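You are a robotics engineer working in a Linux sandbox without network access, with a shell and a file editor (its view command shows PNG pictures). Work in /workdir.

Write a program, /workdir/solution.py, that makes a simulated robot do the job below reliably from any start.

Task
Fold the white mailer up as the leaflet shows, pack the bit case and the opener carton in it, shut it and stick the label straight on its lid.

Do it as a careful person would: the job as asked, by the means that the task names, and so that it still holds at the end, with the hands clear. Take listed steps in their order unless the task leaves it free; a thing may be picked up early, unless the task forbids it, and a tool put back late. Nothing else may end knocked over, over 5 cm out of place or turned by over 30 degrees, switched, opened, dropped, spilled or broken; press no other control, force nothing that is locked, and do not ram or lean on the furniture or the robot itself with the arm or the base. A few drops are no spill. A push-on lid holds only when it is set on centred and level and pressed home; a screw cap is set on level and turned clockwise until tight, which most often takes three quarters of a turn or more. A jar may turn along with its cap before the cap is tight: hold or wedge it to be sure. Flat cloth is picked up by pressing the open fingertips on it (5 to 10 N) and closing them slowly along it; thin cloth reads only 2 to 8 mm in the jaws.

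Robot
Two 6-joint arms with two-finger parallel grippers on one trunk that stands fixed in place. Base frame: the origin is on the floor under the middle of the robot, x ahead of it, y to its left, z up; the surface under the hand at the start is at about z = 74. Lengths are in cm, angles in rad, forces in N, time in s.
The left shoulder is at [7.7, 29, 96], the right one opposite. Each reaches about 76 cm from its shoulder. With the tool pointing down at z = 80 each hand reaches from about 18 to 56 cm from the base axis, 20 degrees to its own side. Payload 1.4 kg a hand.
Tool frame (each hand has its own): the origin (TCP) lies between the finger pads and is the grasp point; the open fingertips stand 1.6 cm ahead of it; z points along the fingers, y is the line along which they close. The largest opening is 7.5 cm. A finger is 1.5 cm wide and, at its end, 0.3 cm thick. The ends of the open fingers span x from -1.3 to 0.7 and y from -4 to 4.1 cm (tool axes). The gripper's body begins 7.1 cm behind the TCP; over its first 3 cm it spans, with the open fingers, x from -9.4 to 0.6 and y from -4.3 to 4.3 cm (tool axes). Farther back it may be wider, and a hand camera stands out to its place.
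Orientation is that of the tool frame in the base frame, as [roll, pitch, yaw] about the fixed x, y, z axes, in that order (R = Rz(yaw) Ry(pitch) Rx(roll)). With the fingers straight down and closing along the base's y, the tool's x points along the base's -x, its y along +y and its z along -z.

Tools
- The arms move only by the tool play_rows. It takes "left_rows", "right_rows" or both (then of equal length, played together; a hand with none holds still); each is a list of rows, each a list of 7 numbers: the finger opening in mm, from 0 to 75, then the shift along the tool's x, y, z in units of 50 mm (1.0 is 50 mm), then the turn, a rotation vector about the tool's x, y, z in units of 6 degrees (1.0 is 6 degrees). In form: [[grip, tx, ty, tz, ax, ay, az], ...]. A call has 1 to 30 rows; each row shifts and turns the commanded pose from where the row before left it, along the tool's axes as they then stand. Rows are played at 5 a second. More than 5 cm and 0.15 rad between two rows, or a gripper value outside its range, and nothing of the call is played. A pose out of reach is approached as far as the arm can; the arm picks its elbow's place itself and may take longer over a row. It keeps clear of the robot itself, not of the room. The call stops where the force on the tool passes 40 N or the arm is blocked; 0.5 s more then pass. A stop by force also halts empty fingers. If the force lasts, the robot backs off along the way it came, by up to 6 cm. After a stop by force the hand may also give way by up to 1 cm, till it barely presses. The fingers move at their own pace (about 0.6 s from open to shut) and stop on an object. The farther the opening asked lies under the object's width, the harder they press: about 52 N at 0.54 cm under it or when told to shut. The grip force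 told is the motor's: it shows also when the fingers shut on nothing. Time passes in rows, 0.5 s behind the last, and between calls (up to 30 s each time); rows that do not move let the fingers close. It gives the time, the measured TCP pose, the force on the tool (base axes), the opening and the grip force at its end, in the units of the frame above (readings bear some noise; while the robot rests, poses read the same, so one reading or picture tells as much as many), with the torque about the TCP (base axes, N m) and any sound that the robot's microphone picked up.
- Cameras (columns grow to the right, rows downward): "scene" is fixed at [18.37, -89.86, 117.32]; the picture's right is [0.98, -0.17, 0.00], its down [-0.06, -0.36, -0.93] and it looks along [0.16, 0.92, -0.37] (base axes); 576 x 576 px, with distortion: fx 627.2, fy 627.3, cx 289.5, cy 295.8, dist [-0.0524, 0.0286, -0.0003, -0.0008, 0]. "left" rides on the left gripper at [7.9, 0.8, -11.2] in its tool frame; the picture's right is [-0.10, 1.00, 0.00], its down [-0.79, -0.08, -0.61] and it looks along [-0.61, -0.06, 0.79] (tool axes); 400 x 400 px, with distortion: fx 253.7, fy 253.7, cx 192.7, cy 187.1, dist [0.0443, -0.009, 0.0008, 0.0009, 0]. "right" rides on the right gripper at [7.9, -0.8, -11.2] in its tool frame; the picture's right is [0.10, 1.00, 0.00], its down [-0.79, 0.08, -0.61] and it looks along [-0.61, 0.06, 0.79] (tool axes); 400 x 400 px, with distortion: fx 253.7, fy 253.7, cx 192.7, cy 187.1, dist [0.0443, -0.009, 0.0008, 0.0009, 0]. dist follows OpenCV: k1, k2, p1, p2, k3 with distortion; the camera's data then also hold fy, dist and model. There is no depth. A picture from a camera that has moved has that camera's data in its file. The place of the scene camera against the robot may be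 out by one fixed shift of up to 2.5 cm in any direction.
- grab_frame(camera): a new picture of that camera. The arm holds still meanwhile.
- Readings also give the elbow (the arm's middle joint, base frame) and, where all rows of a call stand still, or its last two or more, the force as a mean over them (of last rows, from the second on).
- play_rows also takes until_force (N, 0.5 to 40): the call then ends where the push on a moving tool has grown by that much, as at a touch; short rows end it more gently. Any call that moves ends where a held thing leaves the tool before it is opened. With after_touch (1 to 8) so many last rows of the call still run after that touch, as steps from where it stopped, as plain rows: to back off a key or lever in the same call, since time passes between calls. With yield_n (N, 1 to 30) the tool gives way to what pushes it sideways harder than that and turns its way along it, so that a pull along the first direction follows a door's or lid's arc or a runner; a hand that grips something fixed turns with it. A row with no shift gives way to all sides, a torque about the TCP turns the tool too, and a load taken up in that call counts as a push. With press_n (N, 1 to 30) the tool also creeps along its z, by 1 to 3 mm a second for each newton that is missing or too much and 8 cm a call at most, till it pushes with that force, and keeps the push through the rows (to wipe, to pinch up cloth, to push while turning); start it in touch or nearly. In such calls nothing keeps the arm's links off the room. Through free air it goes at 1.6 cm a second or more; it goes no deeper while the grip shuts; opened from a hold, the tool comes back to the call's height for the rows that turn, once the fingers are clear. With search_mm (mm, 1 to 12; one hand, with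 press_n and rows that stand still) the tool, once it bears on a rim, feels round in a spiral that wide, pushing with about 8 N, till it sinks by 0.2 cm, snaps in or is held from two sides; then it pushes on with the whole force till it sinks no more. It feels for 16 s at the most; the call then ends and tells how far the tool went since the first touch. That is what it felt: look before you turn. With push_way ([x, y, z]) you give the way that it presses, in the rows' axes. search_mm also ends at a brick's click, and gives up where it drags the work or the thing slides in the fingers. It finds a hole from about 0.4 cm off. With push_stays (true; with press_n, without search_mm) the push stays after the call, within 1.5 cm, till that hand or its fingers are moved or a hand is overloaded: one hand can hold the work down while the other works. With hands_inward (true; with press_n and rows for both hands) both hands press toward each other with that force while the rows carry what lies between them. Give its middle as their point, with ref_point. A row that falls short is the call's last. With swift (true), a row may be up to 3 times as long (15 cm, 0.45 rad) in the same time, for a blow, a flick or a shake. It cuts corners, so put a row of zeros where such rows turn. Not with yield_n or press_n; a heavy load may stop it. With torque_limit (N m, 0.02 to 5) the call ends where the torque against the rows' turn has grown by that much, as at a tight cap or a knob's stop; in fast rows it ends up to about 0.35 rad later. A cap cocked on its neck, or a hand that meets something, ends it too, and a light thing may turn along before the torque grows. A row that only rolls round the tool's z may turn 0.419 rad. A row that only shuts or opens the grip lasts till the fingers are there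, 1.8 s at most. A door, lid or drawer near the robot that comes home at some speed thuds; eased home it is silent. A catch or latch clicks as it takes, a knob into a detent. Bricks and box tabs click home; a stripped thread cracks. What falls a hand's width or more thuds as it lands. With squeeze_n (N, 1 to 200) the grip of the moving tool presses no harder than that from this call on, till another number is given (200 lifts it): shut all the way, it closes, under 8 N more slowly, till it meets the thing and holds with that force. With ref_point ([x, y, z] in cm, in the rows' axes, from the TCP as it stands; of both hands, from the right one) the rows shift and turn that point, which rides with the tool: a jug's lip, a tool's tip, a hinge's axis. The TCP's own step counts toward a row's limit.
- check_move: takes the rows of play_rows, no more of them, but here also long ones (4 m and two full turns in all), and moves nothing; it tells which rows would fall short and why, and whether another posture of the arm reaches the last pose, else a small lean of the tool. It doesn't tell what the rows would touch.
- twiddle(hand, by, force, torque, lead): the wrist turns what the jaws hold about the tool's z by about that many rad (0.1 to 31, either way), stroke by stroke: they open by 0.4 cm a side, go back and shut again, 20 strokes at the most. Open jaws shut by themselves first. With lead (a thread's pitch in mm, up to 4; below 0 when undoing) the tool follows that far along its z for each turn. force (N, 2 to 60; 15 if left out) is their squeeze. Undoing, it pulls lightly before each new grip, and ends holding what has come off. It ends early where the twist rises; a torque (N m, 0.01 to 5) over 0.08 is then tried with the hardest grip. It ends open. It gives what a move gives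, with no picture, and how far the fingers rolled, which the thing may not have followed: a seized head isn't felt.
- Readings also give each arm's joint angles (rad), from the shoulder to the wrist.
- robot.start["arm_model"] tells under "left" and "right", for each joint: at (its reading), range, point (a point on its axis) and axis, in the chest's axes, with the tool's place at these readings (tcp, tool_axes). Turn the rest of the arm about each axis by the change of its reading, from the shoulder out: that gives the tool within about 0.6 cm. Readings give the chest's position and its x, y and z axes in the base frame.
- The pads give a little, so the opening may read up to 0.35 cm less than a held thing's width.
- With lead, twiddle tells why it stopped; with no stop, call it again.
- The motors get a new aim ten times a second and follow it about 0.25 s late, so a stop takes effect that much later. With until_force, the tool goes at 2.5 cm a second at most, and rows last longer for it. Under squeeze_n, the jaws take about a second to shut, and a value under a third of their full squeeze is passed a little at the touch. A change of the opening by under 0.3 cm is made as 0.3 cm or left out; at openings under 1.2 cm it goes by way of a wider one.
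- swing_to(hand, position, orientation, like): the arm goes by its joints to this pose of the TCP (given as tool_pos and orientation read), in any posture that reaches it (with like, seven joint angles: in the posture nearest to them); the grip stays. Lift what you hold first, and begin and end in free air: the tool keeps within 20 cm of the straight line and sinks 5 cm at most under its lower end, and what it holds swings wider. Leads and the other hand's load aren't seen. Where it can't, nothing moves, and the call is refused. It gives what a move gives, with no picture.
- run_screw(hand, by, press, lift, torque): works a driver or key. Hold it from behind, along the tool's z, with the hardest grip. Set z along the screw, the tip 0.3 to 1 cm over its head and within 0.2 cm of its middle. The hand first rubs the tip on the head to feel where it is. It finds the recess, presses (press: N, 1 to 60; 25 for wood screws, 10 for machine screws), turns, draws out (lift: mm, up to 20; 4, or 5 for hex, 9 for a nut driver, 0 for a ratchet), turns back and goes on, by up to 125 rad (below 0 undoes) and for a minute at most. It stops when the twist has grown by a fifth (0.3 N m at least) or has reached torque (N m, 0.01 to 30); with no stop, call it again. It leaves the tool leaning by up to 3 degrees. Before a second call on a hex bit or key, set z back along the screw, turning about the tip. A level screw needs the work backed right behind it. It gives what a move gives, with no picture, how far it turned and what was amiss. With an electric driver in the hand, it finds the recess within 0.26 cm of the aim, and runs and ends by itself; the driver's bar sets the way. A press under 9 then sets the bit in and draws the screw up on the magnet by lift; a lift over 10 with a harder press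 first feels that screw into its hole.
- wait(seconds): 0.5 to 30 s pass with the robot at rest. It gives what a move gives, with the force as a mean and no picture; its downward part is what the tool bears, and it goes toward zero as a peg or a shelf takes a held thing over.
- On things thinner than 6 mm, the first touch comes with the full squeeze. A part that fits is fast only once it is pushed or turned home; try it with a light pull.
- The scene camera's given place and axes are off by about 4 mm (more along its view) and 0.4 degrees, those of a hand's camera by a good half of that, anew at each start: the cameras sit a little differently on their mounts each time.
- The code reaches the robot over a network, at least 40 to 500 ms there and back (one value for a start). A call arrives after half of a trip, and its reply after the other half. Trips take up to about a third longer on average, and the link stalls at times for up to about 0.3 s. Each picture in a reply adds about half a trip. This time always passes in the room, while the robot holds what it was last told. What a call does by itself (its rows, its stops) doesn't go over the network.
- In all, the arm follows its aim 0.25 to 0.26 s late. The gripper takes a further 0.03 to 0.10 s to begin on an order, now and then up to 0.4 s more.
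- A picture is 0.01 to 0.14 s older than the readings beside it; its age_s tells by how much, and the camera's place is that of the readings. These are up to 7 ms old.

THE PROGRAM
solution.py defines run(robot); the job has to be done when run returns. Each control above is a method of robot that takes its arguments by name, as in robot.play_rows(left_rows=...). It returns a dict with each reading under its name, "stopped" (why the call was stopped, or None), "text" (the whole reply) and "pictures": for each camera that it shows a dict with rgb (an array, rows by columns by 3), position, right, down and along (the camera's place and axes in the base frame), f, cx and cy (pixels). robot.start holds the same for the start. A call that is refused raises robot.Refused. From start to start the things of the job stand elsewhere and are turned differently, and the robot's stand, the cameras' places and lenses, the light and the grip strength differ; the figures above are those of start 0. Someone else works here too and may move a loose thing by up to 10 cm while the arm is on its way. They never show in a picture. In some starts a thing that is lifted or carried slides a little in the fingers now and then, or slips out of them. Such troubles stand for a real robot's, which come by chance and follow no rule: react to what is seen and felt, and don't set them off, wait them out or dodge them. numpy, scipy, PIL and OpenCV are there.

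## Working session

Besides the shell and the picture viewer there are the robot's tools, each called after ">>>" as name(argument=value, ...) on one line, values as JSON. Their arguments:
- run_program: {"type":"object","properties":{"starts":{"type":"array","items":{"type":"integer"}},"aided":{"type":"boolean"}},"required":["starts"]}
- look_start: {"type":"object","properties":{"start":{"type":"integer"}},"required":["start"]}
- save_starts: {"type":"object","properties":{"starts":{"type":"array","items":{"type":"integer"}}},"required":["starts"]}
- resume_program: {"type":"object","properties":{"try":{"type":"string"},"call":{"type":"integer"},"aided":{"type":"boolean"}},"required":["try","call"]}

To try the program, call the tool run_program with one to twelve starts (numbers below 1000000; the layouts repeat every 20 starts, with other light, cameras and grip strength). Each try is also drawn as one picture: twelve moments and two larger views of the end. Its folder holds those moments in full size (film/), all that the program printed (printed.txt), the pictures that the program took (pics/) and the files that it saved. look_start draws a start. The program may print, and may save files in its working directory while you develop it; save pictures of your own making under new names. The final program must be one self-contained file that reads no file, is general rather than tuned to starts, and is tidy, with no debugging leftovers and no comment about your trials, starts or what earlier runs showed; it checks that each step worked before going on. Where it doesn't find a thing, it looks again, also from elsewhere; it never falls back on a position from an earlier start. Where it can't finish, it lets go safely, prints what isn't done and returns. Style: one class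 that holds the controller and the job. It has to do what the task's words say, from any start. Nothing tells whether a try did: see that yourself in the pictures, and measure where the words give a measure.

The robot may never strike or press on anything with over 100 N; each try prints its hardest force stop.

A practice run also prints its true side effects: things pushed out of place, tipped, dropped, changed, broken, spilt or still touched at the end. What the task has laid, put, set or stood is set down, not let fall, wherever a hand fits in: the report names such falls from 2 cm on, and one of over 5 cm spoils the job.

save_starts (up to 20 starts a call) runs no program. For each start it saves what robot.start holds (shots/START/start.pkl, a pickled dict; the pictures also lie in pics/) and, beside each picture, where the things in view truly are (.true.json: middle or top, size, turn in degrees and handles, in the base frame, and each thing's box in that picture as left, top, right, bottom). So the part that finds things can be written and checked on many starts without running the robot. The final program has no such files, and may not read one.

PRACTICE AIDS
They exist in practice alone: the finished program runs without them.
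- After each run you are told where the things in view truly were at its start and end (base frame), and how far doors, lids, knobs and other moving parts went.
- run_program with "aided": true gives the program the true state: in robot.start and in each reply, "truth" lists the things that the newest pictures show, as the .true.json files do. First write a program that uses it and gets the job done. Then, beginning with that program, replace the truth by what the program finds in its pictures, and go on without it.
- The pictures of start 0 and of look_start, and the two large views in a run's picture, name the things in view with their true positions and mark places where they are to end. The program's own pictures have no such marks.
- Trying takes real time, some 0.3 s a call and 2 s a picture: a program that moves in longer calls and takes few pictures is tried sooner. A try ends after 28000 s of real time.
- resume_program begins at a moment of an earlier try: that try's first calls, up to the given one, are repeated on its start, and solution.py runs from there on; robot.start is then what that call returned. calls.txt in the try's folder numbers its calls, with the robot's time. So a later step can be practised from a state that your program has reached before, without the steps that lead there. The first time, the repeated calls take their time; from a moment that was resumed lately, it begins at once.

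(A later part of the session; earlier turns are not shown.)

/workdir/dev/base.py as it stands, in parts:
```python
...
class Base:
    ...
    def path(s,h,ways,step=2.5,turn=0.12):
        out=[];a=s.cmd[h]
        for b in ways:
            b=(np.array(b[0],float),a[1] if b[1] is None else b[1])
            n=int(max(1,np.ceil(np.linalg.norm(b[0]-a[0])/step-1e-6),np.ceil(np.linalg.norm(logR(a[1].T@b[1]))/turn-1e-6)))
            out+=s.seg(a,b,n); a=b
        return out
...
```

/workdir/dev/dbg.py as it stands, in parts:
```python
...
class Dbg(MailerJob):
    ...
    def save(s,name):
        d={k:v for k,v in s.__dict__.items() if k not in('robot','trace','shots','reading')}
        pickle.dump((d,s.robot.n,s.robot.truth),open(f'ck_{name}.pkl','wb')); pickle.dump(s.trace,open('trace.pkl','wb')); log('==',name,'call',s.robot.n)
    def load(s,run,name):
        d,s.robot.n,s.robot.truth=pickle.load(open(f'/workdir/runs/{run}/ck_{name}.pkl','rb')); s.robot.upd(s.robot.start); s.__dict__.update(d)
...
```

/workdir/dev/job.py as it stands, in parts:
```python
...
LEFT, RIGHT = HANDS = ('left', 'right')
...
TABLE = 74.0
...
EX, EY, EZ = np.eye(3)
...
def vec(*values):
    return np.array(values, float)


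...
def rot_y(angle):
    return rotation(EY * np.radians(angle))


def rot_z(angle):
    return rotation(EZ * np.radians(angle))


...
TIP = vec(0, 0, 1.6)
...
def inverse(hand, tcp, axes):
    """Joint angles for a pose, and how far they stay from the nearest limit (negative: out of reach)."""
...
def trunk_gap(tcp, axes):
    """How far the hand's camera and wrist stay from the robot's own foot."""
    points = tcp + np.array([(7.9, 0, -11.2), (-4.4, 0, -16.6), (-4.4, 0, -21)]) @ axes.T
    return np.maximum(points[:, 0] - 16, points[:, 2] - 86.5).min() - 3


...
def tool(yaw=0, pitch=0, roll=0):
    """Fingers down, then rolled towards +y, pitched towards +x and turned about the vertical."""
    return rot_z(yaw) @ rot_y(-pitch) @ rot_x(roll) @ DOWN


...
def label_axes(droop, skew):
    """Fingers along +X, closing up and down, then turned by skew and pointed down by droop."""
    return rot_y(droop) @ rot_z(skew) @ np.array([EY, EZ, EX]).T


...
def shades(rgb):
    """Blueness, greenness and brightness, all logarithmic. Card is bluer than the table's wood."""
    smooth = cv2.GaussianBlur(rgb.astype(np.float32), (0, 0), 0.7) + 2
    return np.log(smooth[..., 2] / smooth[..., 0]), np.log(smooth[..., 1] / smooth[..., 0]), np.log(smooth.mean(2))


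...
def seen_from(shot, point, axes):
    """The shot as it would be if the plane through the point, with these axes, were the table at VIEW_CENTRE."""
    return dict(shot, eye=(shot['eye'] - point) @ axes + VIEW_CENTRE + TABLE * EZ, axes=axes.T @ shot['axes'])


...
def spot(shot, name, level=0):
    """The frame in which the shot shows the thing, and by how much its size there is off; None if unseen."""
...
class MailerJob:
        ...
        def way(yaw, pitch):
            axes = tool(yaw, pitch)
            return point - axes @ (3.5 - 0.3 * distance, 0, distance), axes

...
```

```bash
cd /workdir && sed -n '331,$p' src/4_steps.py; cat lg.sh
```

```text
        self.clicks = 0
        for squeeze, depth, force in ((14, 1, 14), (22, 0.4, 20), (32, 0.2, 26)):
            self.set_grip(0, hand, squeeze_n=squeeze)
            self.go(hand, side_pinch(hand, 2.4 - depth, force=force), step=0.3)
            self.go(hand, side_pinch(hand, self.tip(hand)[0][2]))
            self.set_grip(12, hand, squeeze_n=200)
            if self.clicks >= 2:
                break
            self.go(hand, side_pinch(hand, 2.6), step=0.5)
        self.set_grip(35, hand)
        self.go(hand, side_pinch(hand, 10.5), free=True)
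        self.folds.update({f'{hand} {name}': angle for name, angle in (
            ('outer', 90), ('top', 81), ('inner', 98), ('front ear', 89), ('back ear', 89))}, front=89)

    def fold_side(self, hand):
        ears = {f'{hand} {wall} ear': (-40, 0, 45, 85) for wall in ('front', 'back')}
        if self.folds[f'{hand} outer'] < 80:
            (self.hold_by_front if hand == LEFT else self.hold_by_side)()
            self.withdraw(hand)
            self.look()
            if min(self.folds[ear] for ear in ears) < 65:
                self.fold_ears(hand)
                self.withdraw(hand)
                self.look(ears)
                self.expect(min(self.folds[ear] for ear in ears) > 55, f'the {hand} ears spring back')
            self.raise_flap(hand)
            self.roll_flap(hand)
            self.withdraw(hand)
            self.look(side_doubts(hand))
        self.expect(self.folds[f'{hand} outer'] > 80, f'the {hand} side wall does not lock')

    def hold_by_front(self):
        """The right hand, pinching the front wall, puts the box in its first place and holds it down."""
        if not self.holds(RIGHT):
            self.take_front_wall()
        self.go(RIGHT, front_pinch(92, 1))
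        self.box = FIRST_PLACE + (1, 0, 0)
        self.go(RIGHT, front_pinch(92, 1), front_pinch(92, 15), step=1)

    def hold_by_side(self, target=SECOND_PLACE):
        """The left hand, pinching the side wall, takes the box to the target frame and holds it down."""
        if not self.holds(LEFT, 0.6, 1.3):
            self.fly(LEFT, side_pinch(LEFT, 11), side_pinch(LEFT, 8), grip=35)
            self.go(LEFT, side_pinch(LEFT))
            self.pinch(LEFT, 'the side wall', 0.6, 1.3)
        if self.holds(RIGHT):
            self.go(RIGHT, front_pinch(90), grip=30)
            self.go(RIGHT, front_pinch(90, radius=9), (vec(-8, -16, 14), tool(45, 20)), free=True)
        elif target[1] < self.box[1]:
            self.fly(RIGHT, sided(RIGHT, *PARKED), frame=target)
        self.go(LEFT, side_pinch(LEFT, 3.6))
        self.box = target.copy()
        self.go(LEFT, side_pinch(LEFT, 3.6), side_pinch(LEFT), side_pinch(LEFT, force=12), step=2)
        self.expect(self.holds(LEFT, 0.6, 1.3), 'the side wall slipped from the fingers')

    # ------------------------------------------------------------ tuck flap, packing, wings, shutting

    def crease_tuck(self):
        self.withdraw(RIGHT, to=PARKED)
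        self.hold_by_side(TUCK_PLACE)
        self.withdraw(RIGHT)
        self.look()
        back, lid = self.lid_angles()
        self.fly(RIGHT, tuck_pinch(back, lid, 32, 4, -16), tuck_pinch(back, lid, 32, y=-11), grip=75, step=2.5)
        self.go(RIGHT, tuck_pinch(back, lid, 32), step=1.5)
        self.pinch(RIGHT, 'the tuck flap')
        self.go(RIGHT, *[tuck_pinch(back, lid + (47 - lid) * part, 32 + 78 * part) for part in np.linspace(0.1, 1, 10)])
        self.wait(3)
        self.go(RIGHT, *[tuck_pinch(back, 47 + (lid - 47) * part, 110 - 48 * part) for part in np.linspace(0.2, 1, 5)])
        self.set_grip(30, RIGHT)
        self.go(RIGHT, tuck_pinch(back, lid, 62, 5, -12), free=True)
        self.folds['tuck'] = 58
        self.withdraw(RIGHT)
        self.look({'tuck': (0, 20, 40, 60)})
        self.expect(self.folds['tuck'] > 45, 'the tuck flap springs back')

    def stand_box(self):
        """Leave the box standing in its last place, with both hands free to look at it."""
        self.withdraw(*[hand for hand in HANDS if not self.holds(hand, most=1.3)])
        if not self.holds(LEFT, most=1.3):
            self.look()
        if self.holds(LEFT, most=1.3) or (np.abs(self.box - LAST_PLACE) > (2.5, 3.5, 10)).any():
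            self.hold_by_side(LAST_PLACE)
            self.go(LEFT, side_pinch(LEFT))
            self.set_grip(35, LEFT)
            self.go(LEFT, side_pinch(LEFT, 11), free=True)
            self.withdraw(*HANDS)
            self.look()

    def pack(self, name, level):
        self.stand_box()
        self.withdraw(RIGHT, to=PARKED)
        inside_box, axes = vec(*to_base(self.box, 0.3 * EX)[:2], self.box[2] - 90), tool(90, 15)
        if np.linalg.norm(self.items[name][:2] - self.box[:2]) > 7:
            axes, inside_box = self.pick(name, inside_box)
            beside = to_frame(inside_box, to_base(self.box, (-2, 20.5, 3.7))), axes
            self.carry([*self.swing(LEFT, beside, inside_box), shifted(beside, z=6), (9.7 * EZ, axes)], inside_box)
            self.set_down(inside_box, level)
        else:
            self.fly(LEFT, (12 * EZ, axes), grip=75, frame=inside_box)
        seen = spot(self.shoot(LEFT), name)
        self.go(LEFT, shifted(self.aim(LEFT), x=-1, y=18), step=4, free=True)
        if not seen or np.linalg.norm(seen[0][:2] - self.box[:2]) > 5:
            self.items[name] = vec(*to_base(self.box, 20 * EY)[:2], 0)
            self.expect(False, f'the {name} is not in the box')

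    def crease_wings(self):
        """Pinch both wings and twist each in turn, while the other hand steadies the lid."""
        back, lid = self.lid_angles()

        def wing(hand, angle, **offsets):
            return wing_pinch(hand, back, lid, angle, **offsets)

        self.both(lambda hand: self.swing(hand, wing(hand, 28, aside=3.5, along=11)) + [wing(hand, 28, aside=2)],
                  grip=75)
        self.both(lambda hand: [wing(hand, 28), wing(hand, 35)], step=1.2)
        self.set_grip(0, LEFT, RIGHT)
        self.expect(self.holds(LEFT) and self.holds(RIGHT), 'a hand missed its wing')
        self.move({LEFT: [wing(LEFT, angle) for angle in np.linspace(45, 120, 9)], RIGHT: [wing(RIGHT, 40)]})
        self.wait(3)
        self.move({LEFT: [wing(LEFT, angle) for angle in np.linspace(110, 45, 8)],
                   RIGHT: [wing(RIGHT, angle) for angle in np.linspace(40, 120, 9)]})
        self.wait(3)
        self.move({LEFT: [wing(LEFT, angle) for angle in np.linspace(50, 65, 6)],
                   RIGHT: [wing(RIGHT, angle) for angle in np.linspace(110, 65, 6)]})
        self.set_grip(30, LEFT, RIGHT)
        self.both(lambda hand: [wing(hand, 65, depth=8), wing(hand, 50, depth=10)], free=True)
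        self.folds.update({'left wing': 62, 'right wing': 62})

    def flatten_wings(self):
        """Clamp both wings against the lid, so that they stay at a right angle, and crease the lid forwards."""
        back, lid = self.lid_angles()

        def clamp(places, grip=None, **options):
            ways = {hand: [wing_clamp(hand, back, *place, grip) for place in places] for hand in HANDS}
            self.both(lambda hand: [way for way, _ in ways[hand]], grip=ways[LEFT][-1][1], **options)

        clamp([(lid, 11.5, 3.5)], 55)
        clamp([(lid, 8.5, 3.5), (lid, 6.1, 3.3)], 55, step=1)
        for y, over in ((5.6, 2.8), (5, 2), (4.6, 1.3)):
            clamp([(lid, y, over)], step=0.5)
        for first, last in ((lid + 8, 85), (93, 110), (115, 135)):
            clamp([(angle, 4.6, 1.3) for angle in np.linspace(first, last, 4)])
        self.wait(4)
        clamp([(130, 5.8, 2.8), (120, 8, 3.2), (115, 10, 3.2)], 40, step=1.2)
        self.both(lambda hand: [shifted(self.aim(hand), y=SIDE[hand], z=5)], free=True)
        self.folds.update({'back': 87, 'lid': 16, 'left wing': 95, 'right wing': 95})

    def fold_wings(self):
        wings = {f'{hand} wing': (10, 40, 65, 95) for hand in HANDS}
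        self.stand_box()
        if min(self.folds[wing] for wing in wings) < 45:
            self.crease_wings()
            self.look()
        self.flatten_wings()
        self.withdraw(*HANDS)
        self.look(wings)
        self.expect(min(self.folds[wing] for wing in wings) > 83, 'the wings spring back')

    def lower_lid(self):
        """Lower the lid with the left hand while the right steers the tuck flap in behind the front wall."""
        back, lid = 88, self.lid_angles()[1]
        tuck = self.folds['tuck'] if lid < 128 else 50
        start = tuck_push(back, lid, tuck, 1.2)
        self.move({LEFT: self.swing(LEFT, (vec(10, 12, 14), tool(-90, 45))) + [lid_push(back, lid, off=2.5)],
                   RIGHT: self.swing(RIGHT, shifted(start, y=-14, z=1)) + [shifted(start, y=-4, z=2)]},
                  grip=0, free=True)
        if lid < 128:
            self.go(RIGHT, shifted(start, z=0.7), *[tuck_push(back, angle, tuck + 0.35 * (angle - lid), 1.2)
                                                    for angle in np.linspace(lid, 126, 5)], step=1)
            self.go(LEFT, lid_push(back, 122, off=2), lid_push(back, 122), lid_push(back, 128), step=0.8)
            self.move({LEFT: [lid_push(back, angle) for angle in (132, 136, 140)],
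                       RIGHT: [tuck_push(back, angle, tuck + 8, 1.2) for angle in (130, 132, 134)]}, step=0.8)
        else:
            self.go(LEFT, lid_push(back, 140), step=0.8)
        self.move({LEFT: [lid_push(back, 140)],
                   RIGHT: [tuck_push(back, 136, tuck - 12, 2.5), tuck_push(back, 139, tuck - 10),
                           *[tuck_push(back, 139, angle) for angle in np.linspace(tuck, 118, 6)]]}, step=0.7, free=True)
        for angle, bend, radius in ((142, 120, 3.8), (147, 120, 3.6), (152, 118, 3.3), (156, 114, 2.9), (159, 109, 2.5)):
            self.move({LEFT: [lid_push(back, angle + 1.5)], RIGHT: [tuck_push(back, angle, bend, radius)]},
                      step=0.5, free=True)
        self.go(RIGHT, shifted(self.aim(RIGHT), x=-2, z=0.6), (vec(-8, -8, 12), self.aim(RIGHT)[1]), step=1)
        self.go(LEFT, *[lid_push(back, angle) for angle in (167, 174, 180)], lid_push(back, 180, 15), step=0.5)
        self.wait(6)
        self.go(LEFT, *[lid_push(back, angle) for angle in (180, 170, 160, 130)], step=0.7)
        self.folds.update({'back': 89, 'lid': 92, 'tuck': 88, 'left wing': 90, 'right wing': 90})

    def shut(self):
        if self.folds['lid'] < 82:
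            self.lower_lid()
            self.withdraw(*HANDS)
            self.look(LID_DOUBTS)
        self.expect(self.folds['lid'] > 82, 'the lid does not stay shut')

    # ------------------------------------------------------------ the label

    def label_grasp(self, label):
        """The droop and the hold that leave the right arm most room both to peel the label and to lay it."""
        def room(choice):
            grip = vec(LABEL_GRIP, 0, LABEL_HEIGHT), label_axes(choice[0], choice[1][2])
            peel = [shifted(grip, x=x, z=z) for x, z in ((-4, 4), (-4, 0.8), (0, 0), (1, 8))]
            lay = [label_way(*choice, 7), label_way(*choice, 0.7), shifted(label_way(*choice, 1.2), x=-3, z=4)]
            return min(self.slack(RIGHT, peel, label), self.slack(RIGHT, lay, self.box), 0.2) - choice[0] / 500

        return max(((droop, vec(LABEL_GRIP, 0, skew)) for droop in range(25, 61, 5) for skew in range(10, 56, 5)),
                   key=room)

    def peel_label(self):
        label = self.find(RIGHT, 'label')
        droop, hold = self.label_grasp(label)
        grip = vec(LABEL_GRIP, 0, LABEL_HEIGHT), label_axes(droop, hold[2])
        self.fly(RIGHT, shifted(grip, x=-4, z=4), shifted(grip, x=-4, z=0.8), grip=30, frame=label)
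        self.go(RIGHT, shifted(grip, x=-2, z=0.3), grip, step=0.8, frame=label, until_force=20)
        self.set_grip(0, RIGHT)
        self.go(RIGHT, *[shifted(grip, x=x, z=z) for x, z in ((0, 1), (0.3, 2.5), (0.8, 4.5), (1, 7), (0, 9))],
                step=0.6, frame=label)
        shot = self.shoot(RIGHT)
        points = to_base(label, list(itertools.product((1, 2, 3), (-2, 0, 2), [LABEL_HEIGHT])))
        self.expect((sample(shot['light'], project(shot, points)) > 0).mean() < 0.3, 'the label stayed on its feeder')
        self.label_hold = droop, hold

    def measure_hold(self, droop, hold):
        """Show the label to the left camera, to see how it really sits in the right hand."""
        self.fly(RIGHT, shifted(label_way(droop, hold, 7), y=-13), step=2.5)
        point, axes = self.tip(RIGHT, ORIGIN)
        plane = axes @ label_axes(0, hold[2]).T
        for aside in (2, 6):
            self.fly(LEFT, self.overlook(LEFT, point + 3 * plane[:, 0] + aside * EY, 12), grip=75, frame=ORIGIN)
            seen = spot(seen_from(self.shoot_past_fingers(LEFT), point + TABLE * EZ, plane), 'label')
            if seen and seen[1] < 0.6 and np.linalg.norm(seen[0][:2] - VIEW_CENTRE[:2]) < 5:
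                hold = vec(*to_frame(seen[0], VIEW_CENTRE)[:2], hold[2] - seen[0][2])
                break
        self.withdraw(LEFT)
        return hold

    def lay_label(self):
        """Lay the label down from its far end, hold that end down with the left hand and let go."""
        droop, hold = self.label_hold
        hold = self.measure_hold(droop, hold)
        self.look()
        self.fly(RIGHT, label_way(droop, hold, 8), step=2.5)
        touch = (SIZES['label'][0] / 2 - hold[0]) * sin(droop)
        self.go(RIGHT, *[label_way(droop, hold, height) for height in np.linspace(touch + 0.5, 0.7, 5)], step=0.5)
        self.fly(LEFT, lid_touch(LEFT, 3, 9, 5), lid_touch(LEFT, 2.8, z=2), grip=0)
        self.go(LEFT, lid_touch(LEFT, 2.8), lid_touch(LEFT, 2.8, force=6), step=0.6)
        release = label_way(droop, hold, 1.2)
        self.go(RIGHT, release, grip=12)
        self.label_hold = None
        self.go(RIGHT, shifted(release, x=-3, z=0.6), step=0.5)
        self.go(RIGHT, shifted(release, x=-3, z=4), free=True)

    def stick_label(self):
        """Lay the label, rub it flat while the right hand holds the box, and see that its print is on the lid."""
        if self.label_hold:
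            self.lay_label()
        self.withdraw(RIGHT)
        self.press(RIGHT, [lid_touch(RIGHT, 0, -6, 4), lid_touch(RIGHT, 0, -5)], 13, grip=0)
        for y in (0, 1.8, -1.8):
            self.go(LEFT, *[lid_touch(LEFT, x, y, z, force) for x, z, force in (
                (3.2, 0.8, 0), (3.2, 0, 0), (3.2, 0, 4), (-3.6, 0, 4), (-3.6, 0, 0), (-3.6, 0.8, 0))], step=1)
        self.go(LEFT, lid_touch(LEFT, -3, z=3), lid_touch(LEFT, 0, 12, 8), free=True)
        self.go(RIGHT, lid_touch(RIGHT, 0, -5), lid_touch(RIGHT, 0, -6, 4), free=True)
        self.withdraw(*HANDS)
        self.look(LID_DOUBTS)
        self.expect(self.folds['lid'] > 82, 'the lid has come open')
        centre = to_base(self.box, LABEL_PLACE)
        self.fly(LEFT, self.overlook(LEFT, centre - TABLE * EZ, 12), frame=ORIGIN)
        shot = seen_from(self.shoot(LEFT), centre, rot_z(self.box[2]))
        light = top_view(shot, shot['light'], VIEW_CENTRE[0] + np.arange(-4, 4, 0.1), np.arange(-3, 3, 0.1), 0)
        self.withdraw(LEFT)
        self.expect((light < cv2.blur(light, (15, 15)) - 0.1).mean() > 0.04, 'the label is not seen on the lid')

    # ------------------------------------------------------------ the whole job

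    def prepare(self):
        self.find_blank()
        self.survey(WIDE_STATIONS)

    def square_blank(self):
        self.centre()
        self.survey(CLOSE_STATIONS)

    def steps(self):
        """Each step's name, its method, and the angles at which a failed attempt may leave its folds."""
        return [
            ('find the mailer', self.prepare, None),
            ('make room', self.clear_table, None),
            ('square the mailer', self.square_blank, None),
            ('fold the back wall', self.fold_back_wall, {'back': range(0, 110, 12), 'lid': range(-30, 31, 15)}),
            ('fold the front wall', self.fold_front_wall, {'front': range(0, 110, 12)}),
            ('fold the left side', lambda: self.fold_side(LEFT), side_doubts(LEFT)),
            ('fold the right side', lambda: self.fold_side(RIGHT), side_doubts(RIGHT)),
            ('crease the tuck flap', self.crease_tuck, {'tuck': range(0, 70, 15)}),
            ('pack the bit case', lambda: self.pack('bit case', CARD), {}),
            ('pack the opener carton', lambda: self.pack('opener carton', CARD + SIZES['bit case'][2]), {}),
            ('fold the wings', self.fold_wings,
             {'lid': range(-30, 31, 15), **{f'{hand} wing': (10, 40, 65, 95) for hand in HANDS}}),
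            ('shut the lid', self.shut, LID_DOUBTS),
            ('peel the label', self.peel_label, {}),
            ('stick the label on', self.stick_label, None)]

    def let_go(self):
        """Put back what is being carried and take both hands off the work."""
        if self.carried:
            name, axes = self.carried
            self.carry([shifted(self.tip(LEFT), z=10 - self.tip(LEFT)[0][2])], self.box)
            self.carry(self.swing(LEFT, (10 * EZ, axes), self.items[name]), self.items[name])
            self.set_down(self.items[name], 0)
        for hand in HANDS:
            self.back_out(hand)

    def attempt(self, name, *actions):
        try:
            for action in actions:
                action()
        except (RuntimeError, self.robot.Refused) as trouble:
            print(f'Trying to {name}: {trouble}.')
            return False
        return True

    def complete(self, name, step, doubts):
        """Do a step; after a failure, let go, see how things stand and take it up again."""
        def review():
            if doubts is not None:
                self.withdraw(*HANDS)
                self.look(doubts)

        return self.attempt(name, step) or any(self.attempt(name, self.let_go, review, step) for _ in range(5))

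    def run(self):
        steps = self.steps()
        while steps and self.complete(*steps[0]):
            del steps[0]
        if steps:
            any(self.attempt('let go', self.let_go) for _ in range(3))
            print('Not done: ' + ', '.join(name for name, *_ in steps) + '.')


def run(robot):
    MailerJob(robot).run()
#!/bin/bash
# lg.sh RUN START FROM [TO]
sed -n "/^== $3 /,/^== ${4:-zzz} /p" /workdir/runs/$1_start$2/log.txt | grep -v '^misfits\|^$' | sed 's/\. / /g; s/\.\]/]/g; s/-0 /0 /g; s/-0\]/0]/g; s/ e\[0 0 0 *\]//g' | cut -c1-${W:-200}
```

```bash
cd /workdir && ls runs/110_start1/ runs/110_start1/pics | head -60; cat solution.py; ./lg.sh 110 1 peel | head -70
```

```text
runs/110_start1/:
calls.txt
ck_end.pkl
ck_label.pkl
ck_peel.pkl
done_450.pkl
film
film.png
find_413.pkl
hold_424.pkl
log.txt
look_427.pkl
look_447.pkl
pics
printed.txt
solution.py
trace.pkl

runs/110_start1/pics:
458_scene.json
458_scene.png
460_right.json
460_right.png
462_right.json
462_right.png
467_right.json
467_right.png
470_left.json
470_left.png
472_left.json
472_left.png
474_left.json
474_left.png
475_right.json
475_right.png
476_scene.json
476_scene.png
495_left.json
495_left.png
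496_right.json
496_right.png
497_scene.json
497_scene.png
499_left.json
499_left.png
import sys; sys.path.insert(0,'/workdir/dev')
from dbg import *
import dbg
class J(Dbg):
    def load(s,run,name): super().load(run,'label'); s.label_hold=None
    def measure_hold(s,droop,hold):
        s.shots=[]; out=super().measure_hold(droop,hold); s.dump('hold'); t=s.robot.truth['label']; p,R=s.tip(RIGHT,ORIGIN); f=R@label_axes(0,0).T
        log('HOLD',droop,hold,out,'true skew',np.degrees(np.arctan2((R@label_axes(0,hold[2]).T)[1,0],(R@label_axes(0,hold[2]).T)[0,0]))+hold[2]-(t['yaw']+90),t['centre'],p); return out
    def stick_label(s):
        try: super().stick_label()
        finally: s.dump('done'); t=s.robot.truth['label']; b=s.true_box(); log('LABEL',to_frame(b,t['centre']),t['yaw']+90-b[2],t['tilt'])
def run(robot): run_stages(robot,resume=('109_start1','peel'),cls=J)
== peel call 409
410 [619] peel_label:1660 R[-5.4 -43.8 22 ] e[-0.1 0.1 0.1] F[-6 1 -2] o7.5 | box[-0.2 -0.3  0.4]
412 [621] peel_label:1660 R[-8.3 -49.2 19.3] e[-0.1 0.1 -0.1] F[3 -1 2] o7.5 
found label [ 39.1 -39.7  18.4] error [0.05, 0.29] 2.6 pictures 2
414 [625] peel_label:1663 R[-13.6 -50.3 8.3] e[-0.1 0.1 0 ] F[0 2 3] o3.01 
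415 [627] peel_label:1664 R[-9.6 -49.7 7.4] e[-0.1 0 -0.1] F[0 -1 1] o3.01 
416 [628] peel_label:1665 R[-9.5 -49.7 8.2] e[0 0.1 0.7] F[-3 -2 5] o0.03 
417 [632] peel_label:1666 R[-9.4 -49.8 16.3] e[0.1 0 -0.2] F[1 -1 -2] o0.03 
== label call 418
419 [636] measure_hold:1675 R[-1.6 -14.9 13.4] e[0 -0.2 -0.1] F[0 -1 3] o0.03 
420 [639] measure_hold:1679 L[-4 -11.9 22.5] e[-0.2 0.2 -0.3] F[-2 5 -2] o7.49 
422 [641] measure_hold:1679 L[-3.4 -8.1 22.5] e[-0.3 0 -0.3] F[3 -5 2] o7.49 
424 [644] measure_hold:1684 L[-0.9 21.2 15 ] e[0.1 0.2 0 ] F[3 0 0] o7.49 
HOLD 30 [-2.5  0  35 ] [-2.5  0  35 ] true skew 36.639485540575635 [40.8, -4.7, 85.8] [38.6 -4.8 13.3]
427 LOOK lay_label:1691 [37.2 10.1 10 ] back85 lid99 w0.10 157/214 ERR [-0.4 0.2 -0.2] back-4 lid+7 Lwing-8 Rwing-5
428 [647] lay_label:1692 R[-1.5 -1.7 14.7] e[0.2 0.1 0.2] F[1 -1 2] o0.03 | box[ 0.4 -0.2  0.2]
429 [651] lay_label:1694 R[-2.4 -1.6 7.5] e[0.1 0.1 0.3] F[-2 -4 6] o0.03 
430 [653] lay_label:1695 L[2.5 -1.7 9 ] e[-0.3 0.1 0.2] F[-4 1 1] o0.0 
431 [655] lay_label:1696 L[2.7 -1.6 6.6] e[-0.1 0.2 -0.2] F[2 -1 7] o0.0 
432 [656] lay_label:1698 R[-2.1 -1.7 8.1] e[0.3 0.1 0.4] F[2 1 1] o1.22 
433 [658] lay_label:1700 R[-5.5 -1.8 7.9] e[-0.1 -0.1 -0.3] F[2 0 -3] o1.23 
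434 [659] lay_label:1701 R[-5.4 -1.7 11.6] e[0 0.1 -0.1] F[1 1 -4] o1.23 
435 [664] stick_label:1707 R[-0.8 -21.1 14.9] e[0.2 -0.1 -0.1] F[4 1 0] o7.5 
436 [666] stick_label:1708 R[-0.2 -6.7 8.5] e[-0.2 0 0.2] F[-3 -2 1] o0.0 
437 [667] stick_label:1708 R[-0.1 -6.7 6.5] e[-0.1 0 0.1] F[1 -1 3] o0.0 
438 [668] stick_label:1708 R[-0.1 -6.9 6.2] e[-0.1 -0.2 -0.3] F[0 -1 15] o0.0 
439 [671] stick_label:1710 L[-3.5 -1.8 7.6] e[0.1 -0.1 -0.1] F[2 -1 -2] o0.0 
440 [676] stick_label:1710 L[-3.7 0 7.7] e[-0.1 -0.1 0.1] F[1 0 -3] o0.0 | back 91
441 [680] stick_label:1710 L[-2.2 -3.2 7.7] e[1.4 0.3 0.1] F[5 8 3] o0.0 | box[ 0.7 -0.5  0.2]
442 [683] stick_label:1712 L[0 10.2 14.9] F[-4 0 -1] o0.0 
443 [684] stick_label:1713 R[-0.1 -7.7 10.7] e[-0.1 0 -0.2] F[0 1 0] o0.0 
444 [686] stick_label:1714 L[-0.9 20.9 15 ] e[0.1 -0.1 0 ] F[3 0 0] o7.44 R[-1 -20.6 15 ] e[0 0.4 0 ] F[3 0 1] o7.49 
447 LOOK stick_label:1715 [38.1 10.2 9.7] back90 w0.08 243/342 ERR [0.1 0.4 -0.5] lid+8 Lwing-8 Rwing-5
448 [689] stick_label:1718 L[-1.1 -1.1 18.4] e[-0.1 0.1 0 ] F[-3 2 -2] o7.44 | tuck 88 box[-0.2 -0.4  0.5]
450 [691] stick_label:1721 L[-1.3 21 15 ] e[-0.3 0 0 ] F[4 -1 0] o7.44 
LABEL [-0.5 -1.7  6.4] -1.3261690499920427 3
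== end call 450
```

```bash
cd /workdir/runs/110_start1/pics && python3 -c "
from PIL import Image
ims=[Image.open(f).resize((600,600)) for f in ['470_left.png','472_left.png','499_left.png']]
W=Image.new('RGB',(1800,600))
for i,m in enumerate(ims): W.paste(m,(600*i,0))
W.save('/workdir/tmp/a.png')"
```

```text
(no output)
```

View /workdir/tmp/a.png

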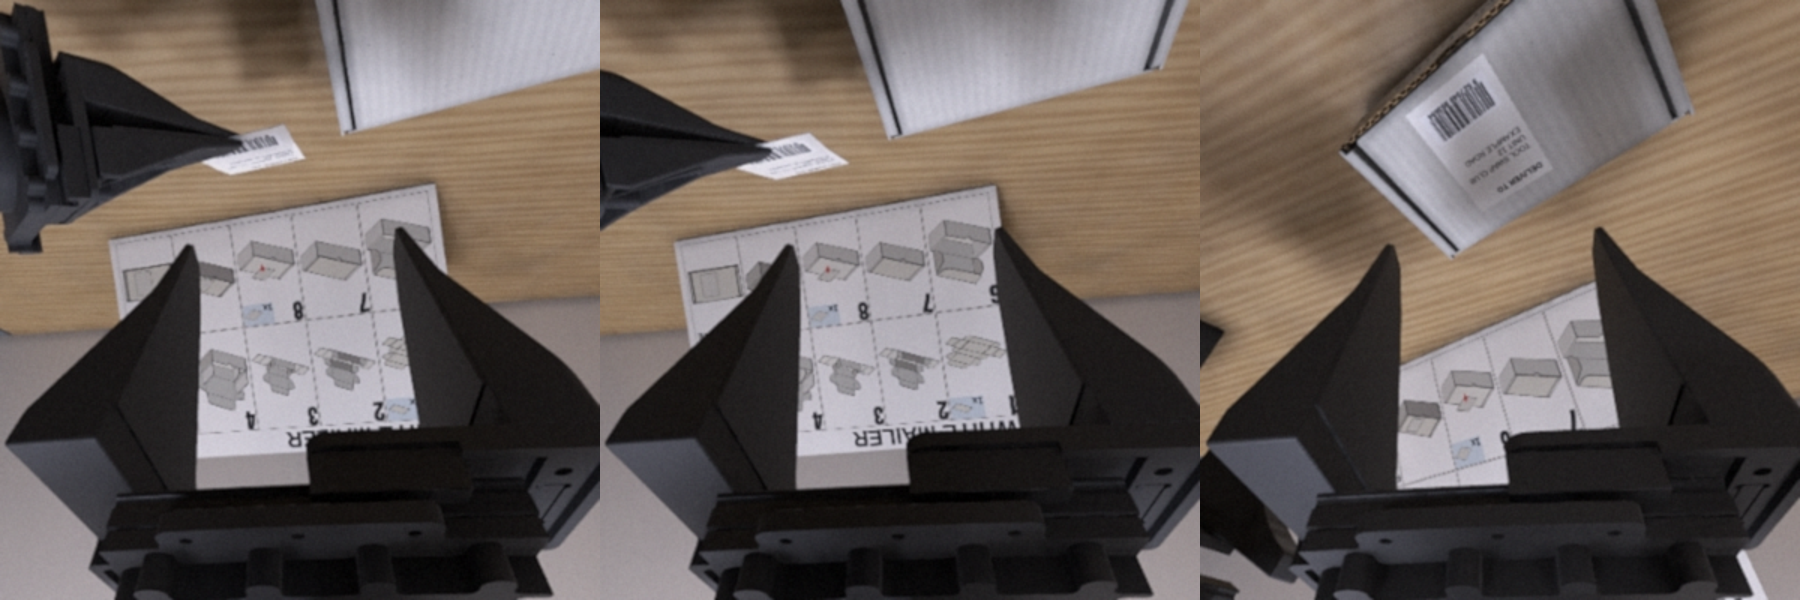

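```bash
cd /workdir/tmp && cat > h1.py <<'E'
import sys; sys.path.insert(0,'/workdir/dev')
import pickle
from job import *
np.set_printoptions(suppress=True,precision=2)
d=pickle.load(open('/workdir/runs/110_start1/hold_424.pkl','rb'))
point,axes=d['tips'][RIGHT]
print(point,d['things']['label'],d['anchor'])
for s in d['shots']:
    hue,s['green'],s['light']=shades(s['rgb']); s['hue']=hue-np.median(d['hues']['left'])
    table=(np.abs(s['hue'])<0.12)&(s['light']>np.log(35))
    s['light']-=np.median(s['light'][table])
    v=point+TABLE*EZ-s['eye']; print('eye',s['eye'],'dir',v/np.linalg.norm(v),np.linalg.norm(v))
    for extra in (-10,-5,0,5,10,15):
        plane=axes@label_axes(0,35).T@rot_y(extra)
        print(extra,spot(seen_from(s,point+TABLE*EZ,plane),'label'))
E
python3 h1.py
```

```text
[38.62 -4.76 13.33] {'name': 'label', 'centre': [40.8, -4.7, 85.8], 'size': [5.8, 8.0, 0.0], 'yaw': -82.0, 'tilt': 35, 'foot_top_z': [83.6, 88.1]} (array([30.8,  0. , -2.9]), array([30.76,  0.07, -3.05]))
eye [ 23.59  -1.54 104.59] dir [ 0.65 -0.14 -0.75] 23.106607185251228
-10 (array([ 41.25,  -0.2 , -90.  ]), np.float64(2.1000000000000005))
-5 (array([ 41.64,  -0.26, -86.31]), np.float64(2.0701854705810554))
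0 (array([42.09, -0.4 ,  1.55]), np.float64(0.7836799621582031))
5 (array([42.97, -0.55, -1.64]), np.float64(1.9188499450683594))
10 (array([45.37, -0.92, -7.13]), np.float64(8.60902099609375))
15 (array([41.8 ,  8.99, 27.55]), np.float64(24.93447265625))
eye [ 23.43   2.11 104.41] dir [ 0.64 -0.29 -0.72] 23.866806138073787
-10 (array([ 41.35,   0.1 , -90.  ]), np.float64(1.7000000000000002))
-5 (array([ 41.7,  -0.1, -90. ]), np.float64(1.7000000000000002))
0 (array([42.23, -0.33,  2.34]), np.float64(0.7528892517089849))
5 (array([43.1 , -0.63, -2.56]), np.float64(1.9393951416015618))
10 (array([45.53, -1.52, -8.53]), np.float64(8.921806335449219))
15 (array([39.33, 13.57,  6.03]), np.float64(21.263537597656253))
```

```bash
cd /workdir/tmp && cat c1.py | head -40; cat c3.py | head -30; cat > h2.py <<'E'
import sys; sys.path.insert(0,'/workdir/dev')
from job import *
np.set_printoptions(suppress=True,precision=2)
def sl(hand,way):
    p=way[0]+TABLE*EZ-way[1]@TIP
    return min(inverse(hand,p,way[1])[1],trunk_gap(p,way[1])/12)
for droop in (-10,0,10,20):
  for z in (10,14,18):
    best=max((round(np.degrees(sl(RIGHT,(vec(x,y,z),rot_z(yaw)@rot_y(droop)@label_axes(0,0)))),1),x,y,yaw) for x in range(34,52,3) for y in (-12,-8,-4) for yaw in range(0,91,10))
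    print(droop,z,best)
E
python3 h2.py
```

```text
import sys; sys.path.insert(0,'/workdir/dev'); sys.argv=sys.argv[:1]
from dry import *
def cloud(folds,box):
    st=dict(dict.fromkeys(PANELS,0.),**folds,x=box[0],y=box[1],yaw=box[2]); T,S=placed_panels(st); X=np.einsum('nij,nj->ni',T[RIM_PANEL],RIM_POINTS)+S[RIM_PANEL]-TABLE*EZ
    return X,np.array(list(PANELS))[RIM_PANEL]
def H(h,way,box,g):
    p,R,_=way_to_base(box,way); return hull(h,p-R@TIP,R,g),np.degrees(inverse(h,p-R@TIP,R)[1]),forward(h,inverse(h,p-R@TIP,R)[0])[2]
if __name__=='__main__':
  for hold in [(vec(-3,-5.5,.4),tool(78,41)),(vec(-3,-5.5,.4),tool(90,41)),(vec(-2,-5.5,.4),tool(90,35)),(vec(-2,-6.5,.4),tool(90,30)),(vec(-2,-6.5,.4),tool(80,30)),(vec(-2,-6.5,.4),tool(90,25)),(vec(-2,-7,.4),tool(100,35))]:
    out=[]
    for bx in (30,34,38):
        box=vec(bx,0,0); a,m,P=H('right',hold,box,50); X,N=cloud({'back':97,'lid':6,'left wing':15},box+(0.9,-.4,-5)); d=a.dist(X[X[:,2]>1])
        out.append(f'slack {m:.0f} d {d[0]:.1f} {d[1]} j4 {P[3]}')
    print(hold[0],*out)
import sys; sys.path.insert(0,'/workdir/tmp')
from c1 import *
def sl(h,way,x,y=0,yaw=0):
    p,R,_=way_to_base(vec(x,y,yaw),way); q,m=inverse(h,p-R@TIP,R); j=np.argmin(np.minimum(q-JOINT_RANGE[:,0],JOINT_RANGE[:,1]-q)); return np.degrees(m),j+1
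def worst(h,way,xs=(27.2,29.4)): return min(sl(h,way,x,y,w) for x in xs for y in (-2,2) for w in (-4,4))
if __name__=='__main__':
  for ax in ((22,0,-68),(10,0,-68),(0,0,-68),(10,0,-62),(-10,0,-68)):
    u=lambda x,y,z: by_finger((vec(x,y,z),tool(*ax)),1,75)
    print(ax,[f'{a:.0f}j{b}' for a,b in (worst('left',u(*p)) for p in ((15.5,17,7),(17,17,5),(15.5,16,1.5),(17,16,1.5),(17,15,.3),(17,10.3,.3)))])
  print([f'{a:.0f}j{b}' for a,b in (worst('left',lid_lift(a)) for a in (4,12,21,30,39,48,57,66,75,85,96))])
  print([f'{a:.0f}j{b}' for a,b in (worst('left',lid_lift(a,by_wing=True)) for a in (6,12,21,30,39,48))])
  print([f'{a:.0f}j{b}' for a,b in (worst('left',w) for w in (lid_lift(96,0),lid_pinch(98,98)))],worst('right',(vec(-3.5,-7,.4),tool(90,44))),worst('right',(vec(-3.5,-7,6),tool(90,44))))
  print(np.degrees(Rotation.from_matrix(lid_lift(4)[1].T@tool(22,0,-68)).as_rotvec()))
-10 10 (np.float64(-18.4), 49, -4, 70)
-10 14 (np.float64(-15.5), 49, -4, 70)
-10 18 (np.float64(-11.4), 49, -4, 70)
0 10 (np.float64(10.6), 49, -4, 80)
0 14 (np.float64(14.8), 49, -4, 80)
0 18 (np.float64(17.4), 49, -4, 80)
10 10 (np.float64(30.0), 49, -4, 70)
10 14 (np.float64(30.7), 46, -4, 70)
10 18 (np.float64(35.6), 49, -8, 60)
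20 10 (np.float64(42.9), 49, -4, 60)
20 14 (np.float64(45.7), 46, -4, 60)
20 18 (np.float64(45.7), 46, -4, 60)
```

```bash
cd /workdir/tmp && cat > h2.py <<'E'
import sys; sys.path.insert(0,'/workdir/dev')
from job import *
np.set_printoptions(suppress=True,precision=1)
def sl(hand,way):
    p=way[0]+TABLE*EZ-way[1]@TIP
    return np.degrees(min(inverse(hand,p,way[1])[1],trunk_gap(p,way[1])/12))
for pos in ((40,-8,10),(42,-8,10),(38,-8,10),(40,-8,12)):
  for yaw,droop in ((65,15),(65,20),(50,20)):
    R=rot_z(yaw)@label_axes(droop,0); print(pos,yaw,droop,'right',round(sl(RIGHT,(vec(*pos),R))),end=' ')
    c=vec(*pos)+R@rot_y(0)[:,0]*0+2.5*(R@label_axes(0,35).T)[:,0]
    out=[]
    for ly in (-45,-65):
        for lp in (0,10,20):
            A=tool(ly,lp); tip=c-A@(0,0,12); eye=tip+A@(7.9,.8,-12.8); v=(c-eye)/np.linalg.norm(c-eye); g=eye-v*eye[2]/v[2]
            out.append(f'{ly}/{lp}: s{sl(LEFT,(tip,A)):.0f} i{np.degrees(np.arcsin(abs(v@R[:,1]))):.0f} g{g[0]:.0f},{g[1]:.0f}')
    print(*out,sep=' | ')
E
python3 h2.py
```

```text
(40, -8, 10) 65 15 right 24 -45/0: s-52 i73 g44,-9 | -45/10: s-24 i65 g45,-11 | -45/20: s24 i56 g47,-12 | -65/0: s-51 i78 g43,-10 | -65/10: s-24 i70 g44,-11 | -65/20: s22 i61 g45,-14
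(40, -8, 10) 65 20 right 34 -45/0: s-52 i70 g44,-9 | -45/10: s-24 i64 g45,-11 | -45/20: s25 i56 g47,-12 | -65/0: s-51 i76 g43,-10 | -65/10: s-24 i70 g44,-11 | -65/20: s22 i62 g45,-14
(40, -8, 10) 50 20 right 18 -45/0: s-55 i66 g44,-10 | -45/10: s-26 i59 g46,-11 | -45/20: s24 i51 g47,-13 | -65/0: s-54 i71 g43,-10 | -65/10: s-26 i65 g44,-12 | -65/20: s21 i57 g45,-14
(42, -8, 10) 65 15 right 27 -45/0: s-59 i73 g46,-9 | -45/10: s-30 i65 g47,-11 | -45/20: s21 i56 g49,-12 | -65/0: s-58 i78 g45,-10 | -65/10: s-30 i70 g46,-11 | -65/20: s18 i61 g47,-14
(42, -8, 10) 65 20 right 36 -45/0: s-59 i70 g46,-9 | -45/10: s-29 i64 g47,-11 | -45/20: s22 i56 g49,-12 | -65/0: s-57 i76 g45,-10 | -65/10: s-30 i70 g46,-11 | -65/20: s18 i62 g47,-14
(42, -8, 10) 50 20 right 22 -45/0: s-61 i66 g46,-10 | -45/10: s-32 i59 g48,-11 | -45/20: s20 i51 g49,-13 | -65/0: s-60 i71 g45,-10 | -65/10: s-32 i65 g46,-12 | -65/20: s16 i57 g47,-14
(38, -8, 10) 65 15 right 19 -45/0: s-46 i73 g42,-9 | -45/10: s-18 i65 g43,-11 | -45/20: s27 i56 g45,-12 | -65/0: s-45 i78 g41,-10 | -65/10: s-19 i70 g42,-11 | -65/20: s25 i61 g43,-14
(38, -8, 10) 65 20 right 29 -45/0: s-46 i70 g42,-9 | -45/10: s-18 i64 g43,-11 | -45/20: s27 i56 g45,-12 | -65/0: s-45 i76 g41,-10 | -65/10: s-18 i70 g42,-11 | -65/20: s25 i62 g43,-14
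(38, -8, 10) 50 20 right 14 -45/0: s-48 i66 g42,-10 | -45/10: s-20 i59 g44,-11 | -45/20: s26 i51 g45,-13 | -65/0: s-47 i71 g41,-10 | -65/10: s-21 i65 g42,-12 | -65/20: s24 i57 g43,-14
(40, -8, 12) 65 15 right 28 -45/0: s-57 i73 g44,-10 | -45/10: s-28 i65 g46,-11 | -45/20: s19 i56 g48,-13 | -65/0: s-56 i78 g43,-10 | -65/10: s-29 i70 g44,-12 | -65/20: s16 i61 g45,-15
(40, -8, 12) 65 20 right 34 -45/0: s-56 i70 g44,-10 | -45/10: s-28 i64 g46,-11 | -45/20: s20 i56 g48,-13 | -65/0: s-55 i76 g43,-10 | -65/10: s-29 i70 g44,-12 | -65/20: s17 i62 g45,-15
(40, -8, 12) 50 20 right 23 -45/0: s-59 i66 g45,-10 | -45/10: s-30 i59 g46,-12 | -45/20: s18 i51 g48,-14 | -65/0: s-58 i71 g44,-11 | -65/10: s-31 i65 g44,-13 | -65/20: s15 i57 g46,-16
```

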